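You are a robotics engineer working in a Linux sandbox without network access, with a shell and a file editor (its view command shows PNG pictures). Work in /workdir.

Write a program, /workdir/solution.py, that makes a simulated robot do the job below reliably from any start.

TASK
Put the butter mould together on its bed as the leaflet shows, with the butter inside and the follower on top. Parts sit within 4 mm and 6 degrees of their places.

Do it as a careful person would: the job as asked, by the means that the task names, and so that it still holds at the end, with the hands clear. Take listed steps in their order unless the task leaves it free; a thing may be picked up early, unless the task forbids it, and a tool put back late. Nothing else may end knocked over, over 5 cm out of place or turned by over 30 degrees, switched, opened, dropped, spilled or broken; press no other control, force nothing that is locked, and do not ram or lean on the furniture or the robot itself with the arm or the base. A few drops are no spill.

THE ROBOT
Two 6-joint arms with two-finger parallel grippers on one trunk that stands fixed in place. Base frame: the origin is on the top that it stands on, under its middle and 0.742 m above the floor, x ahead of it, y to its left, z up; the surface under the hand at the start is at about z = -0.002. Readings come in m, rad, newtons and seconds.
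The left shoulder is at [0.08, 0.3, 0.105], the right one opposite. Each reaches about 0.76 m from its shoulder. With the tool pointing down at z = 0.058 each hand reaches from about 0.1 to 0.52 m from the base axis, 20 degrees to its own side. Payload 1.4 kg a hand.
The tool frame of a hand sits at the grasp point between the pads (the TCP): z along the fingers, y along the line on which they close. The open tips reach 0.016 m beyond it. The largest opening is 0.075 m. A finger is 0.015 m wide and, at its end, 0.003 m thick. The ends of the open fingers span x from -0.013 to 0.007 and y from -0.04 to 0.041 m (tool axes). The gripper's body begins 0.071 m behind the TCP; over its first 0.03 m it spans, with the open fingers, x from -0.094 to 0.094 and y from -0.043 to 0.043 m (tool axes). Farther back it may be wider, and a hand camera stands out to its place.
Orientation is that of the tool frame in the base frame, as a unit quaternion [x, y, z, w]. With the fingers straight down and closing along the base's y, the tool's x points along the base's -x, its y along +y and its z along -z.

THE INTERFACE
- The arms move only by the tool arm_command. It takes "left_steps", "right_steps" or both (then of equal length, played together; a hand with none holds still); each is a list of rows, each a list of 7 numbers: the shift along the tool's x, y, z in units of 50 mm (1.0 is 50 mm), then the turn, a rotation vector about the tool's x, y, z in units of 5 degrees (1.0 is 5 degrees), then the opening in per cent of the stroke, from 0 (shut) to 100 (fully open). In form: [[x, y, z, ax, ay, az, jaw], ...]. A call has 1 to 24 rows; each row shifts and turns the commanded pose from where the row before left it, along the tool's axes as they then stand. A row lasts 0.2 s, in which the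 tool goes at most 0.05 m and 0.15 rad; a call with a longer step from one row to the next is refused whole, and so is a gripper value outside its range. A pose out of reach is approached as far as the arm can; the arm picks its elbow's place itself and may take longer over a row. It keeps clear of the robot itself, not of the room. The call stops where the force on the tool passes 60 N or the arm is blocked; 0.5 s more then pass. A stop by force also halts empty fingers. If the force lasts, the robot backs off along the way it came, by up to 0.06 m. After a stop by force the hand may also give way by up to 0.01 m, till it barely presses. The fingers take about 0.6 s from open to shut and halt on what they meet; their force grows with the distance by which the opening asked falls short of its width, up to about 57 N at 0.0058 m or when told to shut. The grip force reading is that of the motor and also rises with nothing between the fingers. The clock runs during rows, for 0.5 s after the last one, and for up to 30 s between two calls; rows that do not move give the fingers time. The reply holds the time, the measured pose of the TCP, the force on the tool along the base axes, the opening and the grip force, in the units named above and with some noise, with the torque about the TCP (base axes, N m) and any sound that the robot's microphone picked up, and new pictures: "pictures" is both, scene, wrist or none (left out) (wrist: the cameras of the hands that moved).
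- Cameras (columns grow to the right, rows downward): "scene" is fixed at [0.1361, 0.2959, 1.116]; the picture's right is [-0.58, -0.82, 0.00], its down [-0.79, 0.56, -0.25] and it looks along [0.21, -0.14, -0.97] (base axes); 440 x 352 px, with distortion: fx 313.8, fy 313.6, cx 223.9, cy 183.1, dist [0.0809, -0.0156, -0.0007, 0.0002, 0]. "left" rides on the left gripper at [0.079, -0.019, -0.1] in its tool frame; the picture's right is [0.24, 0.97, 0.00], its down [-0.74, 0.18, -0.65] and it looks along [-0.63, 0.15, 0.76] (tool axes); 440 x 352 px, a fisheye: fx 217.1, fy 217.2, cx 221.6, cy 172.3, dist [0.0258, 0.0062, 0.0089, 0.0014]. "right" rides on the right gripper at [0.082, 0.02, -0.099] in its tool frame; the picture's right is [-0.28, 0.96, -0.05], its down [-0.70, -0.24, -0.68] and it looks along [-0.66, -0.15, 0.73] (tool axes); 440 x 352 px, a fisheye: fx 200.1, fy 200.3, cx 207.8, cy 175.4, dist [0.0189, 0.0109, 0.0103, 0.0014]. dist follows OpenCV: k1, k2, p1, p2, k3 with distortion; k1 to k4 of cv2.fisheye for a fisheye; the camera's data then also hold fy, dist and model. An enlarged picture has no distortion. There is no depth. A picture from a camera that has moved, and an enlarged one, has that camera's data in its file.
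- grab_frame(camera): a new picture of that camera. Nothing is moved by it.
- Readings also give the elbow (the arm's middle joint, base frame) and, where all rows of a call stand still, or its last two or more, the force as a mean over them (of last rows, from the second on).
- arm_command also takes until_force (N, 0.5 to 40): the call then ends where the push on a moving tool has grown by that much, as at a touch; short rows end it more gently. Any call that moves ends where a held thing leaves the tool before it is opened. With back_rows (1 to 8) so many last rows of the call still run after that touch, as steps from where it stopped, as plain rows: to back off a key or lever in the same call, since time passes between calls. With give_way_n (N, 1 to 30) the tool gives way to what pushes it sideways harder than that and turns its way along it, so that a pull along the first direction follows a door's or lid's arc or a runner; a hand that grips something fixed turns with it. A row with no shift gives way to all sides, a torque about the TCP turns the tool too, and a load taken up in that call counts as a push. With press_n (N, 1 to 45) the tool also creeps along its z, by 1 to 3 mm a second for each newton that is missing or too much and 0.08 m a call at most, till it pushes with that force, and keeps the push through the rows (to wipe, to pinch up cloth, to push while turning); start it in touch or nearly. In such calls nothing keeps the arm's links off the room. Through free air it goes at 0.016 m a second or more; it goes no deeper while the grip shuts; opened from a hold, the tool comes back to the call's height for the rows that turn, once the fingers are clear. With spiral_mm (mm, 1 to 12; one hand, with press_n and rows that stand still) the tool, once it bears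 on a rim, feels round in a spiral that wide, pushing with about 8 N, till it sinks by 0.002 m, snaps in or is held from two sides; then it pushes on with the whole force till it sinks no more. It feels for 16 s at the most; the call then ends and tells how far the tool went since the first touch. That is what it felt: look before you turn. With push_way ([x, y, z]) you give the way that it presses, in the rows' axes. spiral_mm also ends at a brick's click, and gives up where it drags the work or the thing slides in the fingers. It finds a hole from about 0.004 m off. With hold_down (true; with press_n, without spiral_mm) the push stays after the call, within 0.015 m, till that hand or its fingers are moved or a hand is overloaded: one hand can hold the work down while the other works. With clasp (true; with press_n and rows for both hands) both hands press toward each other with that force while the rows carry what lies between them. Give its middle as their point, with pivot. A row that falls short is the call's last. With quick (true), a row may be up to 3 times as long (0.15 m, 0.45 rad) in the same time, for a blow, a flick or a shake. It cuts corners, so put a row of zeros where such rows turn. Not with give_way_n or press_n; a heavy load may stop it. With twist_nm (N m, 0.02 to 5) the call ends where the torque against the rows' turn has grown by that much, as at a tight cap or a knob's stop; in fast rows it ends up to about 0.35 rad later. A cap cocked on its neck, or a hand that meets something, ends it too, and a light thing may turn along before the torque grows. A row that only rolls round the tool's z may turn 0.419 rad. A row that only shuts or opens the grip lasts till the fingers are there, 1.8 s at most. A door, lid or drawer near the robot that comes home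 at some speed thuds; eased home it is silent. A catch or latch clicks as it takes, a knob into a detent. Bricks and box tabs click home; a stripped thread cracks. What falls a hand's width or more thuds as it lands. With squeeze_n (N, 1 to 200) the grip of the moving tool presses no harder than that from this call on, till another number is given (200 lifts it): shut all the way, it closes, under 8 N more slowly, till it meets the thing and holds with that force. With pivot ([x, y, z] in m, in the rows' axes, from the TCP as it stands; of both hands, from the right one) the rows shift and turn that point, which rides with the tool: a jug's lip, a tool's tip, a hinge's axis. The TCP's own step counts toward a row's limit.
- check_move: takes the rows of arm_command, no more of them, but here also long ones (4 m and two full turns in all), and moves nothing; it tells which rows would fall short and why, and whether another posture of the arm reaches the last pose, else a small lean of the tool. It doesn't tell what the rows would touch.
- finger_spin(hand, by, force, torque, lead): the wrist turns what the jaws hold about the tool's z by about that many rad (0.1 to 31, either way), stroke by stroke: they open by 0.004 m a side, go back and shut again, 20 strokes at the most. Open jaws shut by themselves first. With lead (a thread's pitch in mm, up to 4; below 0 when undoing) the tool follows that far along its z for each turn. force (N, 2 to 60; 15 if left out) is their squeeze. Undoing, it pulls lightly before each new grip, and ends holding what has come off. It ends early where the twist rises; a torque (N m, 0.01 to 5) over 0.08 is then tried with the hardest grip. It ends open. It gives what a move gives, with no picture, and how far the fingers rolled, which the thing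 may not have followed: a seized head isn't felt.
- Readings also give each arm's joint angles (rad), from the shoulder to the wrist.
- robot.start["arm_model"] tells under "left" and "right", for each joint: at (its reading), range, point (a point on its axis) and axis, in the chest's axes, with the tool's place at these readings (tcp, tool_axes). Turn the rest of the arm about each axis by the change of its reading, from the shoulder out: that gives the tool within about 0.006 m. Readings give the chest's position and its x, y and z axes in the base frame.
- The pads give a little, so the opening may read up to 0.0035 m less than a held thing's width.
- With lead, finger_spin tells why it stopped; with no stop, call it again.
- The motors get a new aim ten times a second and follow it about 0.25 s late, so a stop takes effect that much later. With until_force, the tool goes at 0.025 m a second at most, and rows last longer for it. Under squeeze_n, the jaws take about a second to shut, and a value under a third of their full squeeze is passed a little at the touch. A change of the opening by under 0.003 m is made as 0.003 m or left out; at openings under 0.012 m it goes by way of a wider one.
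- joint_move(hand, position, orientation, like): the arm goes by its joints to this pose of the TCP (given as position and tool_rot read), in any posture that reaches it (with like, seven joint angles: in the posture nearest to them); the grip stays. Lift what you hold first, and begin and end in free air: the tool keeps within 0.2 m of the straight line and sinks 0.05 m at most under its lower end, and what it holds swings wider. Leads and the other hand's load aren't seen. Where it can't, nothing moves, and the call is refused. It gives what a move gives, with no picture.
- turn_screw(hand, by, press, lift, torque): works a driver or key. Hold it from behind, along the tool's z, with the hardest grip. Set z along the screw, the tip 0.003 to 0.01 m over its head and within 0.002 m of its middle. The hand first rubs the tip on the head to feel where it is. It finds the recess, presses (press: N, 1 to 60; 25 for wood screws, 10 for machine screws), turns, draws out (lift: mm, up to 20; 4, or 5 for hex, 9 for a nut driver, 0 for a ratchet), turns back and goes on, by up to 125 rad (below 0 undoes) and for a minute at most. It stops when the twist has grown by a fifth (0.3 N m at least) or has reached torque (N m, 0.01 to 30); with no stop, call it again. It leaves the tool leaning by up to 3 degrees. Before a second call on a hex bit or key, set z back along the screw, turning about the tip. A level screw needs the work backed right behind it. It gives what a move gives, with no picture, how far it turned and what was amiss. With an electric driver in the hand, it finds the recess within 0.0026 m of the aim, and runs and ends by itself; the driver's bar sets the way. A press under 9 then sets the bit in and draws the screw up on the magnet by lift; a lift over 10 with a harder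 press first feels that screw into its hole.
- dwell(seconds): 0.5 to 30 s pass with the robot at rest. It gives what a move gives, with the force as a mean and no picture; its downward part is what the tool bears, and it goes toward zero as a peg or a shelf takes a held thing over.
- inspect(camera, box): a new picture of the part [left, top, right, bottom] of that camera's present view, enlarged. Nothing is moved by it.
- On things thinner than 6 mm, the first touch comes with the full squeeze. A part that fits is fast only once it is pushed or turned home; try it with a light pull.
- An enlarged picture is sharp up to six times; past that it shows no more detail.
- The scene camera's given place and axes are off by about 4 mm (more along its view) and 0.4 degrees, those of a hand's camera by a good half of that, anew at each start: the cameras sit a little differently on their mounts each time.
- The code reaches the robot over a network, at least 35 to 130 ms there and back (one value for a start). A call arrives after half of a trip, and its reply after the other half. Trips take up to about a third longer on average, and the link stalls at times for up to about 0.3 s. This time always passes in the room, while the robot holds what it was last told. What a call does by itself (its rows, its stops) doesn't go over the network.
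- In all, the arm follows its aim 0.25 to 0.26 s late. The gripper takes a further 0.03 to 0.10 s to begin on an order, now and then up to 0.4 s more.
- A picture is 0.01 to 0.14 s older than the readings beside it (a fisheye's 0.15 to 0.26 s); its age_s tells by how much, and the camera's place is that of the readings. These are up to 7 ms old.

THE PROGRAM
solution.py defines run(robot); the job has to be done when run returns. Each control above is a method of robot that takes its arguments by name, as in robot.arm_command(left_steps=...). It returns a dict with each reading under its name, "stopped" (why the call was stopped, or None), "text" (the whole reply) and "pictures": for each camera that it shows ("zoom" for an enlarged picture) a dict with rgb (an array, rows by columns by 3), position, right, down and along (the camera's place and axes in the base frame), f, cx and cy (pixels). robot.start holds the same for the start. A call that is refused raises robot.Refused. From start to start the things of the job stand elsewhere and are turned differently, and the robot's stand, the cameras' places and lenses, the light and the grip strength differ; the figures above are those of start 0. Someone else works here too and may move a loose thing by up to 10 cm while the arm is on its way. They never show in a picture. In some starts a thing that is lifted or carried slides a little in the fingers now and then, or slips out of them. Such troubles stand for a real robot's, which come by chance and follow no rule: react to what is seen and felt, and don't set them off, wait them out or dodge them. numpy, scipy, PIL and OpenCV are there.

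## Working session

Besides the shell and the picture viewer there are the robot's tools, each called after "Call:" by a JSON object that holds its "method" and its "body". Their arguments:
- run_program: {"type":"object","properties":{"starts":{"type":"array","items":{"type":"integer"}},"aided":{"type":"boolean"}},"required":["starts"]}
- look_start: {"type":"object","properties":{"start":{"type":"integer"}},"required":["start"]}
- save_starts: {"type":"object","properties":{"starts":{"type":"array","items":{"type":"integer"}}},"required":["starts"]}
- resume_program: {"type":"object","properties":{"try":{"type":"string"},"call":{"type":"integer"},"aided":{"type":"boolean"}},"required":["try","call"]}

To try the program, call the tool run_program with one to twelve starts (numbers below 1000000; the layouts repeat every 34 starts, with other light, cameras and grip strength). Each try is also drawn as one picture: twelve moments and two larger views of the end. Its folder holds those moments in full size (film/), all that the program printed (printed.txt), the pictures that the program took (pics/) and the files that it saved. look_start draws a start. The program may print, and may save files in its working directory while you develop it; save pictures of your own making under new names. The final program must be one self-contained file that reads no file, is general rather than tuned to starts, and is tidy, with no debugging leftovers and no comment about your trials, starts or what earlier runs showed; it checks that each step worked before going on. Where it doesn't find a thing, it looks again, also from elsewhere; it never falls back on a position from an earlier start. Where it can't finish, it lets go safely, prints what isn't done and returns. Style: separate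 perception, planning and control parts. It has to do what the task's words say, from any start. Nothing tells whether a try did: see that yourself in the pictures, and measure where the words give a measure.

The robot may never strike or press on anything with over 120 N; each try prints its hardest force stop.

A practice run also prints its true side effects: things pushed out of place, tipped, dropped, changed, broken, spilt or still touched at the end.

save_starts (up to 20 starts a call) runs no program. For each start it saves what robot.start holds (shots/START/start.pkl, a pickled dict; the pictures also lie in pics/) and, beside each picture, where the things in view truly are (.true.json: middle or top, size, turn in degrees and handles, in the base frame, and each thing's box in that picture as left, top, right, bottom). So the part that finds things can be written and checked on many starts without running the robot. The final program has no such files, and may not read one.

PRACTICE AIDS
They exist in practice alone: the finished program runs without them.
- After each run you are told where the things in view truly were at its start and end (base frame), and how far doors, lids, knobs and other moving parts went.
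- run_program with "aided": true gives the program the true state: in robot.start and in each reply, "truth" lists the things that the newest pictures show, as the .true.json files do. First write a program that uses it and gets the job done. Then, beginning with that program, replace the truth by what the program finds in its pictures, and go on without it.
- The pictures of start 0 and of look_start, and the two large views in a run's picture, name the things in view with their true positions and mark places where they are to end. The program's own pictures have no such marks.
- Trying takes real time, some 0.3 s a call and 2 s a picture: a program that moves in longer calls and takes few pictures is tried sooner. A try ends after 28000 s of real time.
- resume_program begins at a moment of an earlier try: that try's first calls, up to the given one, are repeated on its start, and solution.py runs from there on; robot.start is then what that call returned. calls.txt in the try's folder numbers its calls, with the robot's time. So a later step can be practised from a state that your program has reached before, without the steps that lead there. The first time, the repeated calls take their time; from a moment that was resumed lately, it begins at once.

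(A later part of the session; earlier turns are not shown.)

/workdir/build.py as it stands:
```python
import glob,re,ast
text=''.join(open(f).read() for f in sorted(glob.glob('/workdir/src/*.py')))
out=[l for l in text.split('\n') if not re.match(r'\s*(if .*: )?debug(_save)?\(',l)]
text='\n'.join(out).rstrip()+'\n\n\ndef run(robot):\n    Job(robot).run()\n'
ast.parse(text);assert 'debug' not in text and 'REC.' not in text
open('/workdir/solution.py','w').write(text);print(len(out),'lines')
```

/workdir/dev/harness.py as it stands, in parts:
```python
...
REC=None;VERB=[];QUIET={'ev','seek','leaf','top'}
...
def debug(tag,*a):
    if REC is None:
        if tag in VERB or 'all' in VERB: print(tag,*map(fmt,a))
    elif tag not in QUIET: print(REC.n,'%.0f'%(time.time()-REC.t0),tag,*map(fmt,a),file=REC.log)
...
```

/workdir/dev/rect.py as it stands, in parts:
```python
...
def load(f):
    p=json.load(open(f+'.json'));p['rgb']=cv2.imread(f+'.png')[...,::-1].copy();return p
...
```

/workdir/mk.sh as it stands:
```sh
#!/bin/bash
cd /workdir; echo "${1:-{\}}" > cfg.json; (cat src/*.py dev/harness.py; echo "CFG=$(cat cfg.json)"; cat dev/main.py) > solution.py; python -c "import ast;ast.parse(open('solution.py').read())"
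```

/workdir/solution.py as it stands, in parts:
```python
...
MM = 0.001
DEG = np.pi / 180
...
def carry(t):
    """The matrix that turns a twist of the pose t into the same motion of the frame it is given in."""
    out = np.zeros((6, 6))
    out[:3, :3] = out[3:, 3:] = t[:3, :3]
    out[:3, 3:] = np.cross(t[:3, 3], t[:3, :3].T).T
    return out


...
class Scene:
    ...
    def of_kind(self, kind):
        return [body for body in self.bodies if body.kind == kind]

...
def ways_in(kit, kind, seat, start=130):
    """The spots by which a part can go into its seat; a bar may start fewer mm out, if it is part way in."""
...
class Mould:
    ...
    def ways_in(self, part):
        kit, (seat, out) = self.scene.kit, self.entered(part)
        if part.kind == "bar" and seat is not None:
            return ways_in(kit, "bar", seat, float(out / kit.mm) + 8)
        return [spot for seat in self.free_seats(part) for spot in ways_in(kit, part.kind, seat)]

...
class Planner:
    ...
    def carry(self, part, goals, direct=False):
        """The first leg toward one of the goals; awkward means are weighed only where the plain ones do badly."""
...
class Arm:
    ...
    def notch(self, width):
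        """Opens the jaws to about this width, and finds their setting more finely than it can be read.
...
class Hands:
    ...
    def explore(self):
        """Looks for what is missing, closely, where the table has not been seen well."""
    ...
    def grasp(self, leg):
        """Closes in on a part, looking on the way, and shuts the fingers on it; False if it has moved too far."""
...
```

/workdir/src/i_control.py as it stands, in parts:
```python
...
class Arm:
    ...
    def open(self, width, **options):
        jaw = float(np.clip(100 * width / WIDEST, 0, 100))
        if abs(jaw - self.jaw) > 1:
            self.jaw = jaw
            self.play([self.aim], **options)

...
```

```bash
cd /workdir; for d in runs/063*; do python - $d <<'E'
import json,sys
D=json.load(open(sys.argv[1]+'/deep.json'))
print(sys.argv[1],len(D))
print(' '.join('%d[%.1f/%.1f>%.1f/%.1f]'%(k,b[0],b[1],c[0],c[1]) for k,(o,W,g,b,c) in enumerate(D) if c[0]))
E
grep -h " LEG " $d/log.txt | head -2; done; grep -c . runs/063_start366/log.txt;  grep -E "SOUND|STOPPED|TEXT" runs/063_start366/log.txt | head; for d in runs/061*; do echo $d; grep -E " (pinch|shut|SOUND|STOPPED) " $d/log.txt | awk '$3=="pinch"{printf "[w%s d%s o%s F%s]", $4,$5,$6,$7} $3=="shut"{printf " >%s/%s\n",$4,$5} $3~/^S/{printf " %s ",$0}' | head -12; done
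```

```text
runs/063_start366 40
1[53.0/5.7>53.0/5.2] 3[52.5/8.1>52.5/8.4] 7[48.8/8.2>48.8/8.0] 9[48.6/9.1>48.6/8.5] 11[49.5/5.5>49.5/5.6] 13[48.3/11.6>48.3/11.4] 15[48.5/10.8>48.5/10.9] 17[49.3/6.2>49.3/5.8] 19[49.3/6.1>49.3/6.1] 21[49.3/5.6>49.3/6.3] 23[49.3/6.1>49.3/5.8] 25[49.6/4.8>49.6/5.0] 27[48.6/8.8>48.6/8.1] 29[49.1/7.0>49.1/7.4] 37[44.0/7.3>44.0/7.3]
43 91 LEG left 0.42 <0.4 -0.0 46.1 -0.0 -170.0 -0.0> 55.98 55.98 0.00
runs/063_start367 40
1[55.0/3.1>55.0/3.5] 3[54.6/4.2>54.6/4.5] 5[54.2/5.2>54.2/5.3] 7[54.2/5.2>54.2/5.6] 9[53.0/9.6>53.0/9.7] 11[54.2/5.3>54.2/5.1] 13[54.2/5.1>54.2/5.1] 15[54.2/5.1>54.2/4.8] 17[54.2/5.5>54.2/5.2] 19[54.2/5.6>54.2/6.1] 21[54.2/5.4>54.2/5.8] 23[53.0/10.4>53.0/9.6] 25[53.8/6.2>53.8/6.2] 27[53.8/5.8>53.8/6.0] 29[53.0/9.7>53.0/10.3] 31[54.6/3.8>54.6/4.3] 33[52.3/13.2>52.3/13.8] 35[53.8/5.6>53.8/5.9] 37[53.0/9.0>53.0/8.8] 39[54.6/4.0>54.6/4.3]
46 94 LEG left 0.45 <4.9 -0.0 45.2 -173.9 0.0 46.6> 57.02 57.02 0.00
runs/063_start377 40
1[53.4/4.7>53.4/4.8] 3[53.0/5.6>53.0/5.6] 5[53.0/5.3>53.0/5.2] 7[53.0/5.6>53.0/5.2] 9[53.0/5.5>53.0/5.1] 11[53.0/5.4>53.0/5.5] 13[53.0/5.3>53.0/5.8] 15[53.0/5.5>53.0/5.7] 17[53.0/5.1>53.0/5.2] 19[53.0/5.5>53.0/5.8] 21[53.0/5.7>53.0/5.5] 23[53.0/5.7>53.0/6.0] 25[53.0/5.4>53.0/5.2] 27[53.0/5.3>53.0/5.6] 29[53.0/5.0>53.0/5.5] 31[52.0/10.6>52.0/10.8] 33[52.0/10.8>52.0/10.8] 35[52.4/9.4>52.4/9.5] 37[52.0/9.2>52.0/9.2] 39[53.0/5.6>53.0/5.9]
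43 92 LEG left 0.07 <-2.4 0.0 45.3 0.0 170.0 0.0> 55.32 55.32 0.00
64
runs/061_start362
[w51.06 d2.04 o51.00 F17.05] >52.10/8.10
 104 190 STOPPED stopped in row 2 (left hand): the held thing left the tool; the commanded pose is now the measured one [w51.06 d2.10 o49.00 F1.02][w49.51 d3.27 o47.00 F4.80][w48.83 d2.71 o47.00 F5.12][w48.89 d2.85 o47.00 F5.17][w48.84 d2.88 o47.00 F5.53] >47.00/5.20
[w51.06 d1.36 o49.80 F0.10][w49.75 d3.05 o47.30 F2.62][w48.12 d2.88 o45.90 F4.07][w47.44 d3.42 o45.10 F6.40] >45.10/6.50
 259 340 STOPPED stopped in row 4 (left hand): the held thing left the tool; the commanded pose is now the measured one  >74.50/0.10
 >75.00/0.10
runs/061_start366
[w55.97 d2.01 o54.40 F2.20][w55.15 d2.71 o53.40 F5.20] 105 189 STOPPED stopped in row 2 (left hand): the held thing left the tool; the commanded pose is now the measured one [w55.25 d2.97 o52.00 F10.25] >52.40/7.80
[w55.97 d1.99 o55.10 F11.82] >55.10/7.80
 186 278 STOPPED stopped in row 2 (left hand): the held thing left the tool; the commanded pose is now the measured one [w55.97 d1.99 o54.10 F9.35] >53.90/9.00
 225 319 STOPPED stopped in row 2 (left hand): the held thing left the tool; the commanded pose is now the measured one [w55.97 d1.99 o53.90 F7.85] >53.70/7.90
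[w55.97 d1.33 o55.30 F3.50] 277 374 STOPPED stopped in row 2 (left hand): the held thing left the tool; the commanded pose is now the measured one [w56.53 d3.29 o53.00 F1.47][w54.04 d2.72 o50.70 F5.95] >50.70/5.60
 299 399 STOPPED stopped in row 4 (left hand): the held thing left the tool; the commanded pose is now the measured one [w55.97 d2.03 o54.20 F1.48][w54.74 d3.50 o52.00 F4.07] 353 449 STOPPED stopped in row 2 (left hand): the held thing left the tool; the commanded pose is now the measured one [w53.44 d3.50 o48.80 F9.03] >48.80/9.10
[w55.97 d1.99 o54.20 F1.53][w54.80 d3.56 o52.00 F4.85][w53.86 d2.88 o51.90 F5.22] >51.90/5.50
 427 525 STOPPED stopped in row 4 (left hand): the held thing left the tool; the commanded pose is now the measured one [w55.97 d1.33 o54.70 F1.32][w55.36 d3.50 o51.20 F6.40] >51.20/6.90
 503 600 STOPPED stopped in row 2 (left hand): the held thing left the tool; the commanded pose is now the measured one [w55.97 d1.99 o54.20 F2.35] 518 614 STOPPED stopped in row 2 (left hand): the held thing left the tool; the commanded pose is now the measured one [w55.25 d2.81 o51.20 F4.58] 533 628 STOPPED stopped in row 1 (left hand): the held thing left the tool; the commanded pose is now the measured one [w54.91 d2.85 o51.70 F5.48] >51.50/5.70
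[w55.97 d1.93 o55.30 F7.47] >55.30/7.20
 580 682 STOPPED stopped in row 5 (left hand): the held thing left the tool; the commanded pose is now the measured one  609 708 STOPPED stopped in row 2 (left hand): the held thing left the tool; the commanded pose is now the measured one [w55.97 d1.99 o53.70 F6.73] >53.60/6.90
 616 718 STOPPED stopped in row 5 (left hand): the held thing left the tool; the commanded pose is now the measured one  644 743 STOPPED stopped in row 2 (left hand): the held thing left the tool; the commanded pose is now the measured one [w55.97 d1.51 o54.10 F7.00] >54.10/7.30
runs/061_start367
[w57.02 d1.94 o55.40 F2.30][w56.32 d2.84 o54.20 F5.15][w56.26 d2.86 o54.20 F5.07][w56.14 d2.90 o54.20 F5.40] >54.20/5.50
[w57.02 d2.02 o55.40 F2.27] 160 240 STOPPED stopped in row 1 (left hand): the held thing left the tool; the commanded pose is now the measured one  170 249 STOPPED stopped in row 2 (left hand): the held thing left the tool; the commanded pose is now the measured one [w56.23 d2.83 o53.00 F9.97] >53.40/8.20
[w57.02 d1.40 o56.20 F2.08][w56.74 d2.66 o55.00 F3.68] 242 322 STOPPED stopped in row 2 (left hand): the held thing left the tool; the commanded pose is now the measured one [w56.07 d3.31 o53.00 F10.30] >53.00/8.30
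[w57.02 d2.02 o55.40 F2.30][w56.24 d2.84 o54.20 F4.55] 312 393 STOPPED stopped in row 2 (left hand): the held thing left the tool; the commanded pose is now the measured one [w55.86 d3.62 o52.60 F12.42] >52.60/8.60
[w57.02 d2.10 o55.40 F2.17][w56.10 d2.94 o53.80 F4.33] 384 466 STOPPED stopped in row 2 (left hand): the held thing left the tool; the commanded pose is now the measured one [w55.50 d3.50 o52.60 F0.08][w52.04 d3.56 o49.10 F3.90] 414 490 STOPPED stopped in row 2 (left hand): the held thing left the tool; the commanded pose is now the measured one [w50.59 d3.43 o47.60 F11.85] >47.60/8.90
[w57.02 d2.10 o55.00 F0.03][w54.93 d3.01 o51.90 F0.05][w51.95 d3.03 o49.50 F3.17][w50.64 d3.16 o48.40 F7.77] >48.40/7.20
[w57.02 d2.02 o55.00 F0.08][w55.04 d3.04 o51.90 F0.12][w52.07 d3.07 o49.50 F3.02] 586 646 STOPPED stopped in row 2 (left hand): the held thing left the tool; the commanded pose is now the measured one [w50.64 d3.02 o47.60 F10.57] >48.00/7.90
[w57.02 d2.02 o55.00 F0.05][w55.03 d3.03 o51.90 F0.05][w52.03 d3.03 o49.50 F2.88][w50.55 d3.07 o48.00 F7.90] >48.00/8.00
[w57.02 d2.06 o55.00 F0.40][w55.18 d3.22 o52.60 F4.15][w54.20 d3.40 o51.90 F6.55] >51.90/6.50
 >74.90/0.10
 >74.90/0.30
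```

```bash
cd /workdir; for r in 053 058 059 061; do f=$(ls runs/$r*/solution.py | head -1); echo "#### $f"; awk '/    def pinch/,/    def await_fingers/' $f | head -48; done; for d in runs/060*; do python - $d <<'E'
import json,sys
D=json.load(open(sys.argv[1]+'/deep.json'))
def r(x): return [r(y) for y in x] if isinstance(x,list) else round(x,2) if isinstance(x,float) else x
print(sys.argv[1],len(D))
for d in D[:8]: print(r(d))
E
done
```

```text
#### runs/053_start343/solution.py
    def pinch(self, width, depth):
        """Shuts lightly on butter, and gives its width as felt.

        The jaws then go in steps of 3 mm: they start so that one of these ends about so deep.
        """
        for _ in range(3):
            self.open(width + 6 * MM - depth, squeeze_n=200)
            self.play([self.aim] * 2)
            self.shut(2 + (depth > 3 * MM))
            felt = np.mean([self.play([self.aim])[self.limb.hand + "_finger_force"] for _ in range(4)]) / self.BUTTER_STIFFNESS
            debug("pinch", width / MM, depth / MM, self.limb.stance.opening / MM, felt / MM)
            width = min(width, self.limb.stance.opening + felt)
            if felt > depth - 1.5 * MM:
                break
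            self.relax()
        return width

    def await_fingers(self):
#### runs/058_start345/solution.py
    def pinch(self, width, force):
        """Grips butter with up to this force, and gives its width as felt.

        Told to shut, the jaws would go in steps of 3 mm, which is too coarse. So they touch it ever deeper, from
        an open start each time, and are told to shut only to keep their grip. They travel in whole millimetres
        and overdo what is left over, so a little less than such a distance is asked.
        """
        depth = 2 * MM
        for _ in range(8):
            start = self.feel(width + 5 * MM, 2)[0]
            goal = start - np.floor((start - width + depth) / MM) * MM
            felt = self.feel(goal + 0.25 * MM, 4)[1]
            debug("pinch", width / MM, (width - goal) / MM, self.limb.stance.opening / MM, felt)
            width = goal + felt / self.BUTTER_STIFFNESS
            if felt > force - 1.5:
                break
            depth = force / self.BUTTER_STIFFNESS
            self.relax()
        self.shut(1)
        return width

    def feel(self, width, readings):
        """Sends the jaws to an opening; gives the opening that they reach and their force."""
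        self.jaw = float(min(100 * width / WIDEST, 100))
        replies = [self.play([self.aim] * (1 if k else 3), squeeze_n=200) for k in range(readings)]
        return np.mean([[reply[self.limb.hand + name] for name in ("_grip_width", "_finger_force")] for reply in replies], axis=0)

    def await_fingers(self):
#### runs/059_start345/solution.py
    def pinch(self, width, force):
        """Grips butter with up to this force, and gives its width as felt.

        Told to shut, the jaws would go in steps of 3 mm, which is too coarse. So they touch it ever deeper, from
        an open start each time, and are told to shut only to keep their grip. They travel in whole millimetres
        and overdo what is left over, so a little less than such a distance is asked.
        """
        depth = 2.3 * MM
        for _ in range(8):
            start = self.feel(width + 5 * MM, 2)[0]
            goal = start - np.floor((start - width + depth) / MM) * MM
            felt = self.feel(goal + 0.25 * MM, 4)[1]
            debug("pinch", width / MM, (width - goal) / MM, self.limb.stance.opening / MM, felt)
            width, depth = goal + felt / self.BUTTER_STIFFNESS, force / self.BUTTER_STIFFNESS
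            if felt > force - 1.5:
                break
            with contextlib.suppress(Trouble):
                self.relax()
        self.shut(float(np.clip(felt - 2.3, 1, 5)))
        return width

    def feel(self, width, readings):
        """Sends the jaws to an opening; gives the opening that they reach and their force."""
        self.jaw = float(min(100 * width / WIDEST, 100))
        with contextlib.suppress(Trouble):      # the robot may take a faint touch for a slip
            self.play([self.aim] * 2, squeeze_n=200)
        replies = [self.robot.dwell(seconds=0.5) for _ in range(readings)]
        return np.mean([[reply[self.limb.hand + name] for name in ("_grip_width", "_finger_force")] for reply in replies], axis=0)

    def await_fingers(self):
#### runs/061_start362/solution.py
    def pinch(self, span, width, force):
        """Grips butter with up to this force. The fingers first meet it at the span; its width as felt is given back.

        Told to shut, the jaws would go in steps of 3 mm, which is too coarse. So they touch it ever deeper, from
        an open start each time, and are told to shut only to keep their grip. As they overdo any closing that
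        is still due when they touch, a little less than a whole number of millimetres is asked of them.
        """
        depth = 2.3 * MM
        for _ in range(8):
            start = self.notch(span + 4 * MM)
            goal = start - np.floor((start - width + depth) / MM) * MM
            felt = self.feel(goal + 0.25 * MM, 4)[1]
            debug("pinch", width / MM, (width - goal) / MM, self.limb.stance.opening / MM, felt)
            width, depth = goal + felt / self.BUTTER_STIFFNESS, force / self.BUTTER_STIFFNESS
            if felt > force - 1.5:
                break
            with contextlib.suppress(Trouble):
                self.relax()
        self.shut(float(np.clip(felt - 2.3, 1, 5)))
        return width

    def notch(self, width):
        """Opens the jaws to about this width, and finds their setting more finely than it can be read.

        They travel in whole millimetres, so each order for a half shows on which side of a guess they stand.
        """
        setting = self.feel(width, 2)[0]
        for step, doubt in ((3.5, 0.16), (-3.5, 0.08), (3.5, 0.04)):
            setting += step * MM
            setting += np.sign(self.feel(setting, 1)[0] - setting) * (0.5 - doubt) * MM
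        return setting

    def feel(self, width, readings):
        """Sends the jaws to an opening; gives the opening that they reach and their force."""
        self.jaw = float(min(100 * width / WIDEST, 100))
        with contextlib.suppress(Trouble):      # the robot may take a faint touch for a slip
            self.play([self.aim] * 2, squeeze_n=200)
        replies = [self.robot.dwell(seconds=0.5) for _ in range(readings)]
        return np.mean([[reply[self.limb.hand + name] for name in ("_grip_width", "_finger_force")] for reply in replies], axis=0)

    def await_fingers(self):
runs/060_start362 60
[0, 1, 0.32, 51.06, 49.0, [56.0, 5.1, 1, 56.06], [49.0, 0.45, 1, 49.32]]
[1, 1, 0.13, 50.14, 47.2, [55.2, 0.0, 0, 55.14], [47.9, 3.9, 0, 47.33]]
[0, 2, 0.02, 49.94, 47.9, [54.9, 0.1, 0, 54.94], [47.6, 4.55, 1, 47.92]]
[1, 2, 0.01, 49.81, 47.6, [54.6, 0.05, 0, 54.81], [48.2, 3.3, 0, 47.61]]
[0, 1, 0.41, 49.8, 47.2, [55.2, 0.1, 0, 54.8], [47.6, 4.8, 1, 47.61]]
[1, 1, 0.46, 49.78, 47.6, [54.6, 0.0, 0, 54.78], [47.3, 4.7, 1, 48.06]]
[0, 2, 0.3, 49.6, 47.3, [54.3, 0.05, 0, 54.6], [47.9, 2.95, 0, 47.6]]
[1, 2, 0.36, 49.48, 46.9, [54.9, 0.0, 0, 54.48], [47.6, 4.0, 0, 47.26]]
runs/060_start366 60
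[0, 1, 0.32, 55.97, 53.0, [61.0, 0.1, 0, 60.97], [53.7, 3.65, 0, 53.32]]
[1, 1, 0.13, 55.7, 53.5, [60.5, 0.05, 0, 60.7], [52.9, 6.35, 1, 53.63]]
[0, 2, 0.02, 55.56, 52.9, [60.9, 0.1, 0, 60.56], [52.4, 8.7, 1, 52.92]]
[1, 2, 0.01, 55.53, 53.4, [60.4, 0.1, 0, 60.53], [53.7, 0.0, 1, 53.41]]
[0, 1, 0.41, 54.62, 51.7, [59.7, 0.1, 0, 59.62], [51.9, 0.95, 0, 52.11]]
[1, 1, 0.46, 53.5, 50.8, [58.8, 0.0, 0, 58.5], [51.0, 1.3, 0, 51.26]]
[0, 2, 0.3, 52.57, 50.0, [58.0, 0.0, 0, 57.57], [50.3, 2.1, 0, 50.3]]
[1, 2, 0.36, 51.96, 49.5, [57.5, 0.05, 0, 56.96], [49.3, 5.0, 0, 49.86]]
runs/060_start367 60
[0, 1, 0.32, 57.02, 55.0, [62.0, 0.1, 0, 62.02], [55.4, 2.55, 1, 55.32]]
[1, 1, 0.13, 56.85, 54.2, [61.2, 0.0, 0, 61.85], [53.8, 7.4, 1, 54.33]]
[0, 2, 0.02, 56.72, 54.6, [61.6, 0.15, 0, 61.72], [53.8, 5.95, 1, 54.62]]
[1, 2, 0.01, 56.47, 54.0, [62.0, 0.1, 0, 61.47], [53.6, 7.6, 1, 54.01]]
[0, 1, 0.41, 56.45, 53.6, [61.6, 0.0, 0, 61.45], [54.2, 4.2, 0, 54.01]]
[1, 1, 0.46, 56.3, 54.2, [61.2, 0.05, 0, 61.3], [55.0, 3.25, 0, 54.66]]
[0, 2, 0.3, 56.44, 53.8, [60.8, 0.05, 0, 61.44], [53.8, 7.45, 1, 54.1]]
[1, 2, 0.36, 56.52, 53.6, [61.6, 0.1, 0, 61.52], [54.6, 4.7, 0, 53.96]]
```

```bash
cd /workdir; cat > dev/h_two.py <<'E'
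H=job.hands;S=job.scene
while not S.of_kind('butter'): H.explore()
p=S.of_kind('butter')[0];w=53*S.kit.scale
plan=lambda: job.planner.carry(p,job.mould.ways_in(p))
leg=plan();arm=H.arms[leg.limb];h=leg.limb.hand
debug('LEG',h,leg.cost,leg.grip,leg.width/MM,w,np.arccos(np.abs(leg.grip[:3,1]).max())/DEG)
class Done(Exception): pass
D=[]
def trial(*a):
    W=w
    def cmd(xs,m=1,**k):
        r=REC.arm_command(**{h+'_steps':[[0,0,0,0,0,0,float(min(100,100*x/75))] for x in xs]},**k)
        q=[REC.dwell(seconds=.5) for _ in range(m)] or [r]
        return [np.mean([a[h+'_grip_width'] for a in q])/MM,np.mean([a[h+'_finger_force'] for a in q]),int(bool(r['stopped']))]
    for k in range(cfg['n']):
        st=arm.notch((W+4)*MM)/MM;off=(1.3,1.1)[k%4//2];goal=st-np.floor(st-W+(cfg['d'] if k else 2))
        a=cmd([goal+3.25]*2,1,squeeze_n=200)
        b=cmd([goal+off]*2,2,squeeze_n=200)
        c=cmd([0]*3,1,squeeze_n=max(b[1]-2.3,1)) if k%2 and b[1]>3 else [0,0,0]
        D.append((off,W,goal,a,b,c))
        W+=.6*np.clip(b[0]+np.interp(b[1],(0,2.8,4.6,8.7,20),(0,1.4,2.1,3.1,4))-W,-3,1)*(b[0]<goal+2)
    cmd([75,75]);json.dump(D,open('deep.json','w'))
    raise Done
for a in H.arms.values(): a.pinch=trial
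try:
    while not H.grasp(leg): leg=plan();h=leg.limb.hand;arm=H.arms[leg.limb]
except Done: pass
E
tail -c 300 runs/063_start366/solution.py; cat cfg.json; grep -n "CFG=" runs/063_start366/solution.py; ./mk.sh '{"hook":"h_two.py","steps":0,"n":32,"d":3.55}'; tail -3 solution.py
```

```text
 job.attempt(): break
    except Exception as e:
        debug('FAIL',traceback.format_exc());print(REC.n,repr(e))
    json.dump(REC.truths,open('truth.json','w'))
    job.finish()
    if job.scene.bed: report(job)
    debug('TIME','real %.0f wait %.0f sim %.0f'%(time.time()-REC.t0,REC.wait,REC.t))
{"cap":2400}
    job.finish()
    if job.scene.bed: report(job)
    debug('TIME','real %.0f wait %.0f sim %.0f'%(time.time()-REC.t0,REC.wait,REC.t))
```

Call:
{"method": "run_program", "body": {"starts": [366,367,634], "aided": true}}

```text
start 366: the program ran to its end; ended at 571 s after 541 calls; force stops 0; side effects: bm butter broken; picture: runs/077_start366/film.png
truly, at the start (base frame, m): long mould side middle [0.477, 0.156, 0.04], turned -121.0 degrees; short mould end middle [0.452, 0.239, 0.035], turned 58.0 degrees; tie bar middle [0.266, 0.053, 0.012], turned 44.0 degrees; brass pin middle [0.154, 0.336, 0.007], turned -85.0 degrees; long mould side middle [0.522, 0.128, 0.04], turned -122.0 degrees; short mould end middle [0.391, 0.14, 0.035], turned 58.0 degrees; tie bar middle [0.2, -0.08, 0.012], turned 146.0 degrees; brass pin middle [0.042, 0.128, 0.007], turned -95.0 degrees; butter pat middle [0.565, 0.35, 0.03], turned 67.0 degrees; knobbed follower middle [0.313, 0.481, 0.027], turned 166.0 degrees; buttermilk jug middle [0.257, -0.461, 0.105], turned 120.0 degrees; pin holder middle [0.135, 0.14, 0.016], turned -90.0 degrees; board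 holder middle [0.472, 0.159, 0.009], turned -122.0 degrees; marble slab middle [0.589, 0.415, 0.004], turned -175.0 degrees
truly, at the end (base frame, m): long mould side middle [0.477, 0.156, 0.04], turned -121.0 degrees; short mould end middle [0.452, 0.239, 0.035], turned 58.0 degrees; tie bar middle [0.266, 0.053, 0.012], turned 44.0 degrees; brass pin middle [0.154, 0.336, 0.007], turned -85.0 degrees; long mould side middle [0.522, 0.128, 0.04], turned -122.0 degrees; short mould end middle [0.391, 0.14, 0.035], turned 58.0 degrees; tie bar middle [0.2, -0.08, 0.012], turned 146.0 degrees; brass pin middle [0.042, 0.128, 0.007], turned -95.0 degrees; butter pat middle [0.565, 0.35, 0.03], turned 67.0 degrees; knobbed follower middle [0.313, 0.481, 0.027], turned 166.0 degrees; buttermilk jug middle [0.257, -0.461, 0.105], turned 120.0 degrees; marble slab middle [0.589, 0.415, 0.004], turned -175.0 degrees; board holder middle [0.472, 0.159, 0.009], turned -122.0 degrees; pin holder middle [0.135, 0.14, 0.016], turned -90.0 degrees
Not in place: side, end, bar, pin, butter, follower.

start 367: the program ran to its end; ended at 578 s after 545 calls; force stops 0; side effects: bm butter broken; picture: runs/077_start367/film.png
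truly, at the start (base frame, m): long mould side middle [0.49, -0.025, 0.039], turned -146.0 degrees; short mould end middle [0.501, 0.063, 0.035], turned 34.0 degrees; tie bar middle [0.263, -0.062, 0.011], turned 45.0 degrees; brass pin middle [0.345, -0.169, 0.006], turned 128.0 degrees; long mould side middle [0.52, -0.069, 0.039], turned -146.0 degrees; short mould end middle [0.403, -0.003, 0.035], turned 34.0 degrees; tie bar middle [0.026, -0.104, 0.011], turned -31.0 degrees; brass pin middle [0.129, 0.16, 0.006], turned 108.0 degrees; butter pat middle [0.575, 0.182, 0.03], turned -19.0 degrees; knobbed follower middle [0.286, 0.316, 0.027], turned 111.0 degrees; marble slab middle [0.588, 0.208, 0.002], turned -123.0 degrees; buttermilk jug middle [0.151, -0.475, 0.103], turned 108.0 degrees; board holder middle [0.486, -0.02, 0.008], turned -146.0 degrees; pin holder middle [0.111, 0.066, 0.016], turned -116.0 degrees
truly, at the end (base frame, m): long mould side middle [0.49, -0.025, 0.039], turned -146.0 degrees; short mould end middle [0.501, 0.063, 0.035], turned 34.0 degrees; tie bar middle [0.263, -0.062, 0.011], turned 45.0 degrees; brass pin middle [0.345, -0.169, 0.006], turned 128.0 degrees; long mould side middle [0.52, -0.069, 0.039], turned -146.0 degrees; short mould end middle [0.403, -0.003, 0.035], turned 34.0 degrees; tie bar middle [0.026, -0.104, 0.011], turned -31.0 degrees; brass pin middle [0.129, 0.16, 0.006], turned 108.0 degrees; butter pat middle [0.575, 0.182, 0.03], turned -19.0 degrees; knobbed follower middle [0.286, 0.316, 0.027], turned 111.0 degrees; buttermilk jug middle [0.151, -0.475, 0.103], turned 108.0 degrees; board holder middle [0.486, -0.02, 0.008], turned -146.0 degrees; marble slab middle [0.588, 0.208, 0.002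], turned -123.0 degrees
Not in place: side, end, bar, pin, butter, follower.

start 634: the program ran to its end; ended at 587 s after 546 calls; force stops 0; side effects: bm butter broken; picture: runs/077_start634/film.png
truly, at the start (base frame, m): long mould side middle [0.512, 0.133, 0.032], turned -124.0 degrees; short mould end middle [0.492, 0.21, 0.028], turned 59.0 degrees; tie bar middle [0.178, 0.351, 0.007], turned 146.0 degrees; brass pin middle [0.256, -0.032, 0.002], turned 163.0 degrees; long mould side middle [0.552, 0.107, 0.032], turned -124.0 degrees; short mould end middle [0.433, 0.123, 0.028], turned 56.0 degrees; tie bar middle [0.135, -0.017, 0.007], turned 121.0 degrees; brass pin middle [0.394, 0.009, 0.002], turned -103.0 degrees; butter pat middle [0.596, 0.427, 0.026], turned 90.0 degrees; knobbed follower middle [0.494, 0.523, 0.021], turned -141.0 degrees; buttermilk jug middle [0.337, -0.412, 0.101], turned 29.0 degrees
truly, at the end (base frame, m): long mould side middle [0.512, 0.133, 0.032], turned -124.0 degrees; short mould end middle [0.492, 0.21, 0.028], turned 59.0 degrees; tie bar middle [0.178, 0.351, 0.007], turned 146.0 degrees; brass pin middle [0.256, -0.032, 0.002], turned 163.0 degrees; long mould side middle [0.552, 0.107, 0.032], turned -124.0 degrees; short mould end middle [0.433, 0.123, 0.028], turned 56.0 degrees; tie bar middle [0.135, -0.017, 0.007], turned 121.0 degrees; brass pin middle [0.394, 0.009, 0.002], turned -103.0 degrees; butter pat middle [0.608, 0.418, 0.026], turned 91.0 degrees; knobbed follower middle [0.494, 0.523, 0.021], turned -141.0 degrees; buttermilk jug middle [0.337, -0.412, 0.101], turned 29.0 degrees; marble slab middle [0.58, 0.364, 0.0], turned -141.0 degrees; board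 holder middle [0.507, 0.137, 0.004], turned -124.0 degrees
Not in place: side, end, bar, pin, butter, follower.
```

```bash
cd /workdir; python build.py; cat > dev/two.py <<'E'
import json,sys,glob
for f in sorted(glob.glob('runs/%s*/deep.json'%sys.argv[1])):
    D=json.load(open(f));print(f,len(D))
    print(' '.join('%.1f:%.1f/%.0f>%.2f/%.1f%s%s'%(W,a[0]-g,a[1],b[0]-g,b[1],'S'*b[2],'>%.0f'%c[1] if c[0] else '') for o,W,g,a,b,c in D))
E
python dev/two.py $(ls runs | tail -1 | cut -c1-3)
```

```text
3279 lines
runs/077_start366/deep.json 32
56.0:3.0/0>3.04/0.1 56.0:2.9/1>0.74/3.8>4 55.7:3.2/2>0.34/6.2 55.6:2.9/0>0.74/4.3>4 55.6:3.2/1>1.44/0.1 54.7:3.1/0>3.06/0.0 54.7:3.1/0>-0.04/0.1 53.1:3.0/0>0.44/2.4 52.2:3.0/0>2.96/0.1 52.2:3.0/0>2.96/0.1 52.2:3.0/0>0.56/3.3 51.8:3.0/0>0.68/4.3>4 51.7:3.3/1>0.42/6.6 51.7:2.9/0>2.94/0.1 51.7:2.9/0>0.74/3.8 51.6:3.1/1>1.44/3.1>4 51.7:2.9/0>2.94/0.1 51.7:2.9/0>2.94/0.1 51.7:2.9/0>0.74/4.3 51.8:3.1/2>0.24/6.6>7 51.7:3.0/0>2.98/0.1 51.7:3.0/0>2.98/0.1 51.7:3.0/0>0.78/4.2 51.7:3.1/1>0.24/6.7>7 51.6:3.0/0>2.98/0.0 51.6:3.0/0>2.98/0.1 51.6:3.0/0>0.78/4.2 51.7:3.1/1>0.34/6.5>7 51.7:2.9/0>2.94/0.0 51.7:2.9/0>2.94/0.1 51.7:2.9/0>0.74/4.0 51.7:3.1/1>0.24/6.4>7
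runs/077_start367/deep.json 32
57.0:2.9/0>2.90/0.0 57.0:2.9/0>2.86/0.2 57.0:2.9/0>0.60/3.8 56.7:3.1/1>0.04/5.7>7 56.4:3.6/3>1.22/4.8 56.4:3.4/2>0.98/4.7>4 56.3:3.2/3>0.42/6.3 56.3:3.3/2>0.50/7.4>8 56.2:3.3/2>0.98/4.0 56.4:3.3/1>0.98/4.0>4 56.4:3.3/2>0.18/5.8 56.3:3.6/2>0.82/6.8>7 56.4:3.2/1>0.92/4.1 56.5:3.3/1>0.98/4.0>4 56.5:3.3/2>0.18/6.0 56.3:3.2/2>0.42/7.2>7 56.2:3.3/1>0.98/3.8 56.3:3.3/2>0.98/4.2>5 56.5:3.3/1>0.18/6.1 56.3:3.2/2>0.42/6.8>7 56.2:3.6/2>0.78/8.0 56.3:3.4/2>1.06/3.8>4 56.3:3.3/2>0.18/5.6 56.2:3.2/2>0.42/7.4>7 56.2:3.3/1>0.98/3.8 56.3:3.3/2>0.98/4.0>4 56.4:3.3/1>0.18/6.0 56.3:3.6/2>1.62/0.1 55.3:3.3/0>3.30/0.1 55.3:3.3/0>3.30/0.1 55.3:3.3/0>0.10/0.1 53.7:2.8/0>0.52/2.6
runs/077_start634/deep.json 32
50.8:3.1/2>1.24/6.5 51.4:3.7/4>1.54/9.2S>9 52.0:3.6/3>1.44/1.4S 51.4:3.1/0>0.50/3.7>4 50.9:3.2/0>0.88/4.4 50.8:3.3/1>0.96/4.3>4 50.8:3.3/1>1.04/4.6S 50.9:3.3/1>1.04/4.3S>4 50.8:3.0/1>0.82/4.5 50.7:3.0/1>0.82/4.4>5 50.6:3.1/1>0.90/4.4S 50.5:3.1/1>0.90/4.6S>4 50.6:3.1/1>0.90/5.0 50.6:3.1/1>0.90/4.6S>4 50.6:3.1/1>0.90/4.5S 50.6:3.2/1>0.98/4.4S>4 50.6:3.2/1>0.98/4.2 50.5:3.2/1>0.98/4.7>4 50.6:3.2/0>0.98/4.3S 50.5:3.3/1>1.06/4.5S>5 50.6:3.3/1>1.06/4.6 50.6:2.9/1>1.14/4.7>5 50.6:2.9/1>1.14/4.7S 50.6:3.0/1>1.22/4.8S>5 50.6:3.0/0>1.22/4.3S 50.6:3.0/1>1.22/4.5>4 50.6:3.0/2>1.02/4.2S 50.4:3.0/1>0.82/4.4S>5 50.2:3.1/1>0.90/4.7 50.2:3.1/1>0.90/4.1S>4 50.1:3.1/0>0.90/4.0S 50.0:3.1/1>0.90/4.8S>4
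```

```bash
cd /workdir; rm -rf runs/077*/pics; grep -n "MASSES =" -A1 src/c_kit.py; for d in runs/054_start377 runs/055_start379 runs/056_start377 runs/057_start379; do grep -h "^CFG=" $d/solution.py; python - $d <<'E'
import json,sys
D=json.load(open(sys.argv[1]+'/deep.json'))
def r(x): return '['+' '.join(r(y) for y in x)+']' if isinstance(x,list) else '%.1f'%x if isinstance(x,float) else str(x)
print(sys.argv[1],len(D))
print(*[r(d) for d in D[:14]])
E
done; cat dev/h_fric.py | head -40; grep -h -E " (FRIC|LIFT) " runs/*/log.txt | cut -c1-260 | head -40
```

```text
11:    MASSES = dict(side=0.14, end=0.03, bar=0.03, pin=0.05, butter=0.22, follower=0.08, block=0.08)
12-
runs/054_start377 192
[13 0 -6.6 1.6 3.8 1.6 3.5 0] [13 1 -6.2 0.2 1.8 0.2 1.6 0] [13 2 -6.6 -0.1 1.4 -0.1 1.1 0] [13 3 -6.9 1.2 3.6 1.2 3.1 0] [13 4 -8.6 0.2 1.5 0.2 1.4 0] [13 5 -9.6 2.3 5.0 2.3 5.1 0] [19 0 -6.9 1.2 3.4 1.2 3.4 0] [19 1 -7.6 0.9 2.6 0.9 2.6 0] [19 2 -7.9 0.6 2.3 0.6 1.9 0] [19 3 -9.6 1.6 3.5 1.6 4.2 0] [19 4 -8.3 1.2 2.8 1.2 2.9 0] [19 5 -5.9 0.9 2.3 0.9 1.7 0] [26 0 -8.3 1.2 2.9 1.2 2.8 0] [26 1 -5.9 -0.1 1.5 -0.1 1.2 0]
runs/055_start379 160
[2 [[61.5 -21.5 0.1] [62.8 -8.6 0.0] [63.6 0.4 1.1] [65.0 3.8 5.3] [65.8 3.1 6.4]]] [2 [[66.8 -21.5 0.0] [68.2 -3.5 0.1] [69.0 2.0 2.6] [69.9 2.0 2.7] [70.7 2.0 2.4]]] [2 [[71.8 -19.0 0.0] [72.6 -10.0 0.1] [74.5 1.5 2.3] [75.4 1.5 2.0] [76.2 1.5 1.6]]] [2 [[77.3 -19.4 0.0] [78.7 -1.5 0.0] [79.8 1.3 1.2] [80.9 1.3 1.4] [81.7 1.3 1.6]]] [2 [[82.8 -19.6 0.1] [83.7 -7.7 0.0] [86.1 7.3 15.6] [87.5 8.9 2.4] [88.8 8.0 6.3]]] [2 [[89.9 -19.2 0.1] [90.7 -10.2 0.0] [91.7 4.7 0.1] [92.5 7.3 3.5] [93.3 7.3 4.4]]] [2 [[94.3 -18.7 0.1] [95.8 -3.8 0.1] [96.6 7.0 6.0] [97.5 7.5 4.9] [98.3 7.5 4.8]]] [2 [[99.6 -19.6 0.1] [100.4 -10.7 0.0] [101.5 6.6 4.9] [102.4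 6.8 3.2] [103.2 6.8 2.5]]] [2 [[104.2 -19.2 0.2] [105.6 -4.2 0.0] [106.5 7.0 4.2] [107.4 7.0 4.3] [108.2 7.0 4.4]]] [2 [[109.2 -20.8 0.1] [110.6 -4.9 0.1] [111.5 6.6 2.6] [112.3 6.8 2.9] [113.1 6.8 2.5]]] [2 [[114.1 -21.2 0.0] [115.0 -12.3 0.1] [116.1 5.2 2.5] [116.9 7.5 6.1] [117.7 7.5 5.7]]] [2 [[118.8 -19.4 0.0] [120.3 1.5 0.1] [121.3 7.0 3.1] [122.1 7.0 3.4] [123.0 7.0 3.0]]] [2 [[124.2 -20.1 0.1] [125.6 -2.2 0.0] [126.5 6.6 2.6] [127.3 6.6 1.8] [128.2 6.6 2.4]]] [2 [[129.2 -18.5 0.0] [130.5 -3.5 0.1] [132.0 7.5 4.3] [132.8 7.5 4.6] [133.7 7.5 4.8]]]
runs/056_start377 22
[200 4 1 0.0 2.8 [[-10.7 0.0 0] [-0.8 0.5 0] [3.3 10.6 0] [5.3 5.3 0] [5.0 5.5 0]]] [7 4 1 1.6 2.4 [[-9.0 0.0 0] [-0.1 0.0 0] [4.6 4.9 0] [4.6 5.3 0] [4.6 4.9 0]]] [200 4 2 2.0 2.1 [[-9.3 0.0 0] [-0.1 0.1 0] [5.0 5.1 0] [5.0 5.0 0] [5.0 5.3 0]]] [200 7 1 2.4 2.0 [[-9.0 0.0 0] [-2.8 0.1 0] [5.0 5.9 1] [7.0 4.3 0] [5.7 5.8 0]]] [200 4 1 2.9 3.1 [[-8.3 0.0 0] [1.6 0.0 0] [6.3 8.1 1] [5.7 5.3 0] [5.7 5.7 0]]] [7 4 1 3.1 3.2 [[-8.3 0.0 0] [2.6 0.1 0] [6.3 0.0 1]]] [200 4 2 4.6 2.8 [[-6.6 0.2 0] [3.3 0.1 0] [7.4 0.0 0]]] [200 7 1 6.1 2.9 [[-4.5 0.1 0] [2.3 0.1 0] [9.1 2.4 0] [9.1 2.5 0] [9.1 2.2 0]]] [200 4 1 7.3 2.7 [[-3.9 0.0 0] [6.0 0.0 0] [9.7 2.7 0] [9.7 2.4 0] [9.7 2.1 0]]] [7 4 1 8.1 3.2 [[-2.5 0.1 0] [7.7 0.0 0] [11.8 0.1 1]]] [200 4 2 9.6 3.1 [[-1.1 0.1 0] [8.7 0.0 0] [12.8 0.4 0]]] [200 7 1 11.1 2.0 [[-0.5 0.1 0] [5.7 0.0 0] [12.5 0.1 0]]] [200 4 1 12.6 3.1 [[1.6 0.2 0] [11.4 0.1 0] [15.2 0.0 1]]] [7 4 1 14.1 2.0 [[3.3 0.0 0] [12.5 0.1 0] [15.2 0.1 0]]]
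runs/057_start379 63
[3.5 1 0 0.0 1.9 [[-21.5 0.0 0 0.9 -20.0 ] [-1.5 0.2 0 1.6 -1.6 ] [2.0 5.0 1 1.1 1.9 ] [2.0 5.0 0 1.2 53.5 ]]] [3.5 1 0.0 -0.2 1.5 [[-20.1 0.1 0 1.0 -20.2 ] [-1.9 0.1 0 1.2 -2.1 ] [2.0 5.3 0 1.5 1.4 ] [2.0 5.0 0 1.2 53.5 ]]] [3.5 3 0 -0.2 1.3 [[-20.1 0.0 0 1.0 -20.2 ] [-1.9 0.1 0 1.3 -2.4 ] [0.6 2.1 0 1.2 1.1 ] [0.6 2.2 0 1.3 53.5 ]]] [3.5 3 0.0 -0.4 1.3 [[-20.3 0.1 0 1.0 -20.4 ] [-2.4 0.0 0 1.2 -2.6 ] [1.3 0.0 0 1.8 0.9 ] [1.3 0.2 0 1.0 0.9 ]]] [6 1 0 1.1 2.0 [[-18.7 0.0 0 1.2 -18.9 ] [-2.9 0.0 0 1.2 -2.9 ] [3.1 0.1 0 1.0 3.1 ] [3.1 0.0 0 1.1 3.1 ]]] [6 1 0.0 2.6 2.1 [[-17.8 0.0 0 1.0 -17.4 ] [-1.7 0.0 0 1.2 -1.3 ] [5.9 4.9 0 1.3 4.7 ] [5.9 5.0 0 1.2 53.5 ]]] [6 3 0 3.3 1.8 [[-17.1 0.0 0 1.0 -16.7 ] [-1.0 0.1 0 1.3 -0.8 ] [5.4 0.0 0 1.6 5.2 ] [5.4 0.1 0 1.1 5.2 ]]] [6 3 0.0 4.8 2.0 [[-15.5 0.1 0 1.0 -15.2 ] [0.6 0.1 0 1.2 0.8 ] [6.6 0.1 0 1.5 6.8 ] [6.6 0.1 0 1.0 6.8 ]]] [15 1 0 6.3 1.8 [[-13.4 0.1 0 1.0 -13.7 ] [-6.5 0.0 0 1.1 -6.9 ] [8.2 1.7 0 1.0 8.1 ] [8.2 1.5 0 1.0 8.1 ]]] [15 1 0.0 7.1 2.1 [[-12.7 0.0 0 1.1 -12.9 ] [-5.8 0.1 0 1.0 -5.7 ] [8.6 3.5 0 1.0 9.3 ] [8.9 3.3 0 1.2 53.5 ]]] [15 3 0 7.2 2.0 [[-13.2 0.1 0 1.1 -12.8 ] [-6.3 0.1 0 1.2 -5.7 ] [9.8 5.6 1 1.2 9.3 ] [10.5 5.2 0 1.7 53.5 ]]] [15 3 0.0 7.9 1.3 [[-12.0 0.0 0 1.1 -12.1 ] [-6.1 0.1 0 1.0 -5.8 ] [9.8 5.4 0 1.4 9.2 ] [10.5 6.5 0 1.8 53.5 ]]] [3.5 1 0 7.9 2.1 [[-11.8 0.1 0 1.0 -12.1 ] [6.1 0.1 0 1.3 6.5 ] [9.6 4.1 0 0.8 10.0 ] [9.6 4.4 0 1.3 53.5 ]]] [3.5 1 0.0 7.6 1.3 [[-12.5 0.0 0 1.0 -12.4 ] [5.4 0.1 0 1.2 5.5 ] [10.0 5.8 0 1.4 9.0 ] [10.0 6.2 0 1.2 53.5 ]]]
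H=job.hands;out=[];rng=np.random.default_rng(1);F=np.array([.2,.42,.33,.22,.25,.21])*DEG
hand='right';limb=H.limbs[hand];arm=H.arms[limb];kin=limb.kin
p=np.array((0.3,0.55,1.1,1.0,0.2,0.3));arm.visit([p]);T0=kin.forward(p)
for mode in ('plain','ff','ffslow','dither','dither2','ramp'):
    for i in range(26):
        T=nudged(T0,rng.normal(size=6)*np.array([2*MM]*3+[.3*DEG]*3));qt=kin.solve(T)
        q0=kin.solve(limb.reading(REC.last));s=np.tanh((qt-q0)/(0.15*DEG))
        if mode=='plain': A=[qt,qt]
        if mode=='ff': A=[qt+F*s]*2
        if mode=='ffslow': A=list(np.linspace(kin.solve(arm.aim),qt+F*s,5)[1:])+[qt+F*s]
        if mode=='dither': A=[qt+F*s*k for k in (2,-2,1.6,-1.2,.8,-.4,0)]
        if mode=='dither2': A=[qt+F*s*k for k in (1.5,1.5,-1.1,-1.1,.8,.8,0)]
        if mode=='ramp': qt=p+i*0.12*DEG*np.array([1,-1,1,1,1,1]);A=[qt,qt]
        arm.play(list(kin.forward(np.array(A))))
        out.append((mode,q0,qt,kin.solve(limb.reading(REC.last))))
pickle.dump(out,open('fric.pkl','wb'))
for mode in dict.fromkeys(o[0] for o in out):
    D=[o for o in out if o[0]==mode][6*(mode=='ramp'):];a,b=(kin.forward(np.array([d[k] for d in D])) for k in (2,3))
    debug('RES',mode,(a-b)[:,:3,3].mean(0)/MM,(a-b)[:,:3,3].std(0)/MM,twist_between(a,b)[:,3:].std(0)/DEG,np.array([d[2]-d[3] for d in D]).mean(0)/DEG)
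1117 38 LIFT d 2 more 0 w 53.59 pre 57.50 op 52.10 3.70 up 52.10 4.20 fz -2.60 wait 52.10 3.40 slide -15.87 -1.56 LEFT stopped in row 2 (le
1140 62 LIFT d 2.60 more 0 w 53.59 pre 56.40 op 53.70 0.80 LEFT stopped in row 4 (le
1164 88 LIFT d 1.50 more 0 w 53.59 pre 57.80 op 52.40 3.90 up 51.80 0.00 fz -1.20 LEFT stopped in row 1 (le
1189 121 LIFT d 2 more 3 w 53.59 pre 57.80 op 51.80 5.00 then 51.80 5.10 up 51.60 4.50 fz -5.70 LEFT stopped in row 15 (l
1218 160 LIFT d 2 more 4 w 53.59 pre 57.80 op 52.40 3.30 then 52.40 3.40 up 52.40 3.10 fz -1.70 wait 52.40 3.00 slide -18.90 -0.29 LEFT stopped in row 2 (le
1247 198 LIFT d 2 more 0 w 53.59 pre 57.80 op 52.70 3.90 up 52.40 2.70 fz -0.30 wait 52.40 2.40 slide -19.40 -0.51 LEFT stopped in row 2 (le
1275 239 LIFT d 2.60 more 0 w 53.59 pre 57.00 op 48.60 6.00 up 48.60 6.40 fz -5.90 wait 48.60 5.60 slide -0.23 0.40
1303 277 LIFT d 1.50 more 0 w 53.59 pre 58.60 op 49.70 4.80 up 49.40 3.50 fz -3.90 wait 49.40 3.60 slide -13.55 -0.81
1333 319 LIFT d 2 more 3 w 53.59 pre 58.10 op 51.30 1.30 then 47.80 8.80 up 47.80 5.80 fz -7.00 wait 47.80 6.10 slide -0.03 0.73
1358 348 LIFT d 2 more 4 w 53.59 pre 57.80 op 48.60 5.10 then 48.60 4.90 LEFT stopped in row 4 (le
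1125 43 LIFT d 2.60 w 53.59 pre 50.50 -1:50.5/0.1/1.4 -2:50.5/0.1/3.7 -3:50.5/0.0/7.9 -4:50.5/0.6/8.0 -5:50.5/0.1/13.3 -6:50.5/0.3/13.8 -7:50.5/0.1/15.2 -9:50.5/0.1/17.1 up 50.50 0.00 fz -4.90 wait 50.50 0.00 slide -22.45 0.82
1158 80 LIFT d 2.60 w 53.59 pre 50.50 -14:50.5/0.1/17.2 up 50.50 0.10 fz -3.40 wait 50.50 0.10 slide -19.69 -0.23
1197 123 LIFT d 3.60 w 53.59 pre 49.40 -1:49.4/0.1/3.7 -3:49.4/0.1/4.7 -3:49.4/0.0/9.8 -5:49.4/0.1/10.4 -6:49.4/0.0/14.4 -8:49.4/0.1/15.4 -10:49.4/0.1/17.6 -12:49.4/0.0/19.6 up 49.40 0.00 fz -5.10 wait 49.40 0.10 slide -17.37 0.21
1234 166 LIFT d 2.60 w 53.59 pre 50.50 -1:50.5/0.0/0.6 -2:50.5/0.1/2.7 -3:50.5/0.1/5.2 -4:50.5/0.1/11.6 -5:50.5/0.1/14.3 -6:50.5/0.0/13.8 -9:50.5/0.0/16.8 -10:50.5/0.0/17.6 up 50.50 0.10 fz -5.00 wait 50.50 0.10 slide -19.66 0.10
1264 200 LIFT d 2.60 w 53.59 pre 50.50 -12:50.5/0.1/11.9 up 50.50 0.10 fz -3.50 wait 50.50 0.00 slide -20.76 0.00
1301 241 LIFT d 3.60 w 53.59 pre 49.40 -1:49.4/0.1/1.9 -2:49.4/0.0/5.3 -4:49.4/0.2/9.4 -5:49.4/0.0/14.5 -6:49.4/0.1/16.3 -8:49.4/0.0/17.9 -10:49.4/0.2/18.6 -12:49.4/0.0/21.4 up 49.40 0.10 fz -4.20 wait 49.40 0.00 slide -16.57 0.33
59 146 LIFT grasp stopped in row 1 (left hand): the held t
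66 160 LIFT 0 lack 0.00 52.40 3.20 up 52.40 1.60 fz -2.20 wait 52.40 2.60 slide -18.98 1.23
105 211 LIFT 0 lack 0.13 51.80 4.20 up 51.80 3.60 fz -5.90 wait 51.80 3.90 slide -19.50 -0.12 LEFT stopped in row 2 (le
125 232 LIFT grasp stopped in row 3 (left hand): the held t
132 245 LIFT 0 lack 0.03 52.40 3.30 up 52.40 2.50 fz -1.70 wait 52.40 2.30 slide -18.55 -0.42
152 263 LIFT grasp stopped in row 3 (left hand): the held t
159 275 LIFT 0 lack -0.46 52.40 2.50 up 52.40 2.60 fz -1.40 wait 52.40 2.50 slide -18.70 2.03
200 320 LIFT 0 lack 0.00 51.80 4.30 up 52.10 4.60 fz -4.40 wait 51.80 3.80 slide -19.64 1.62 LEFT stopped in row 2 (le
220 339 LIFT grasp stopped in row 3 (left hand): the held t
227 352 LIFT 0 lack -0.12 52.40 2.80 up 52.40 3.10 fz 1.00 wait 52.40 2.50 slide -19.43 2.43
274 407 LIFT 0 lack -0.08 51.80 4.10 up 51.80 4.40 fz -3.50 wait 51.80 4.40 slide -20.02 1.29 LEFT stopped in row 2 (le
308 443 LIFT 0 lack 0.21 52.10 3.70 LEFT stopped in row 3 (le
331 465 LIFT grasp stopped in row 3 (left hand): the held t
338 475 LIFT 1 lack -0.12 52.40 2.40 up 52.10 0.20 fz -1.10 wait 52.10 0.00 slide -18.39 -0.15
358 493 LIFT grasp stopped in row 3 (left hand): the held t
365 502 LIFT 1 lack -0.38 52.40 2.60 up 52.70 3.10 fz -0.40 wait 52.10 0.00 slide -18.63 -0.06
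386 520 LIFT grasp stopped in row 3 (left hand): the held t
393 529 LIFT 1 lack -0.03 52.40 2.80 up 52.10 0.00 fz 0.50 wait 52.10 0.00 slide -20.59 -0.58
414 547 LIFT grasp stopped in row 3 (left hand): the held t
421 558 LIFT 1 lack -0.14 52.40 2.60 up 52.40 2.90 fz -0.80 wait 52.40 2.80 slide -17.87 2.23
447 584 LIFT 2 lack -0.13 51.60 4.00 LEFT stopped in row 4 (le
488 631 LIFT 2 lack 0.02 51.30 5.00 up 51.30 5.00 fz -3.30 wait 51.30 5.30 slide -3.48 2.43
534 690 LIFT 2 lack -0.41 47.80 15.70 up 45.60 18.30 fz -4.30 wait 46.70 6.30 slide -9.94 2.33
589 748 LIFT 2 lack 4.53 47.00 4.80 up 47.00 5.30 fz -5.30 wait 47.00 4.40 slide -18.03 1.87 LEFT stopped in row 2 (le
```

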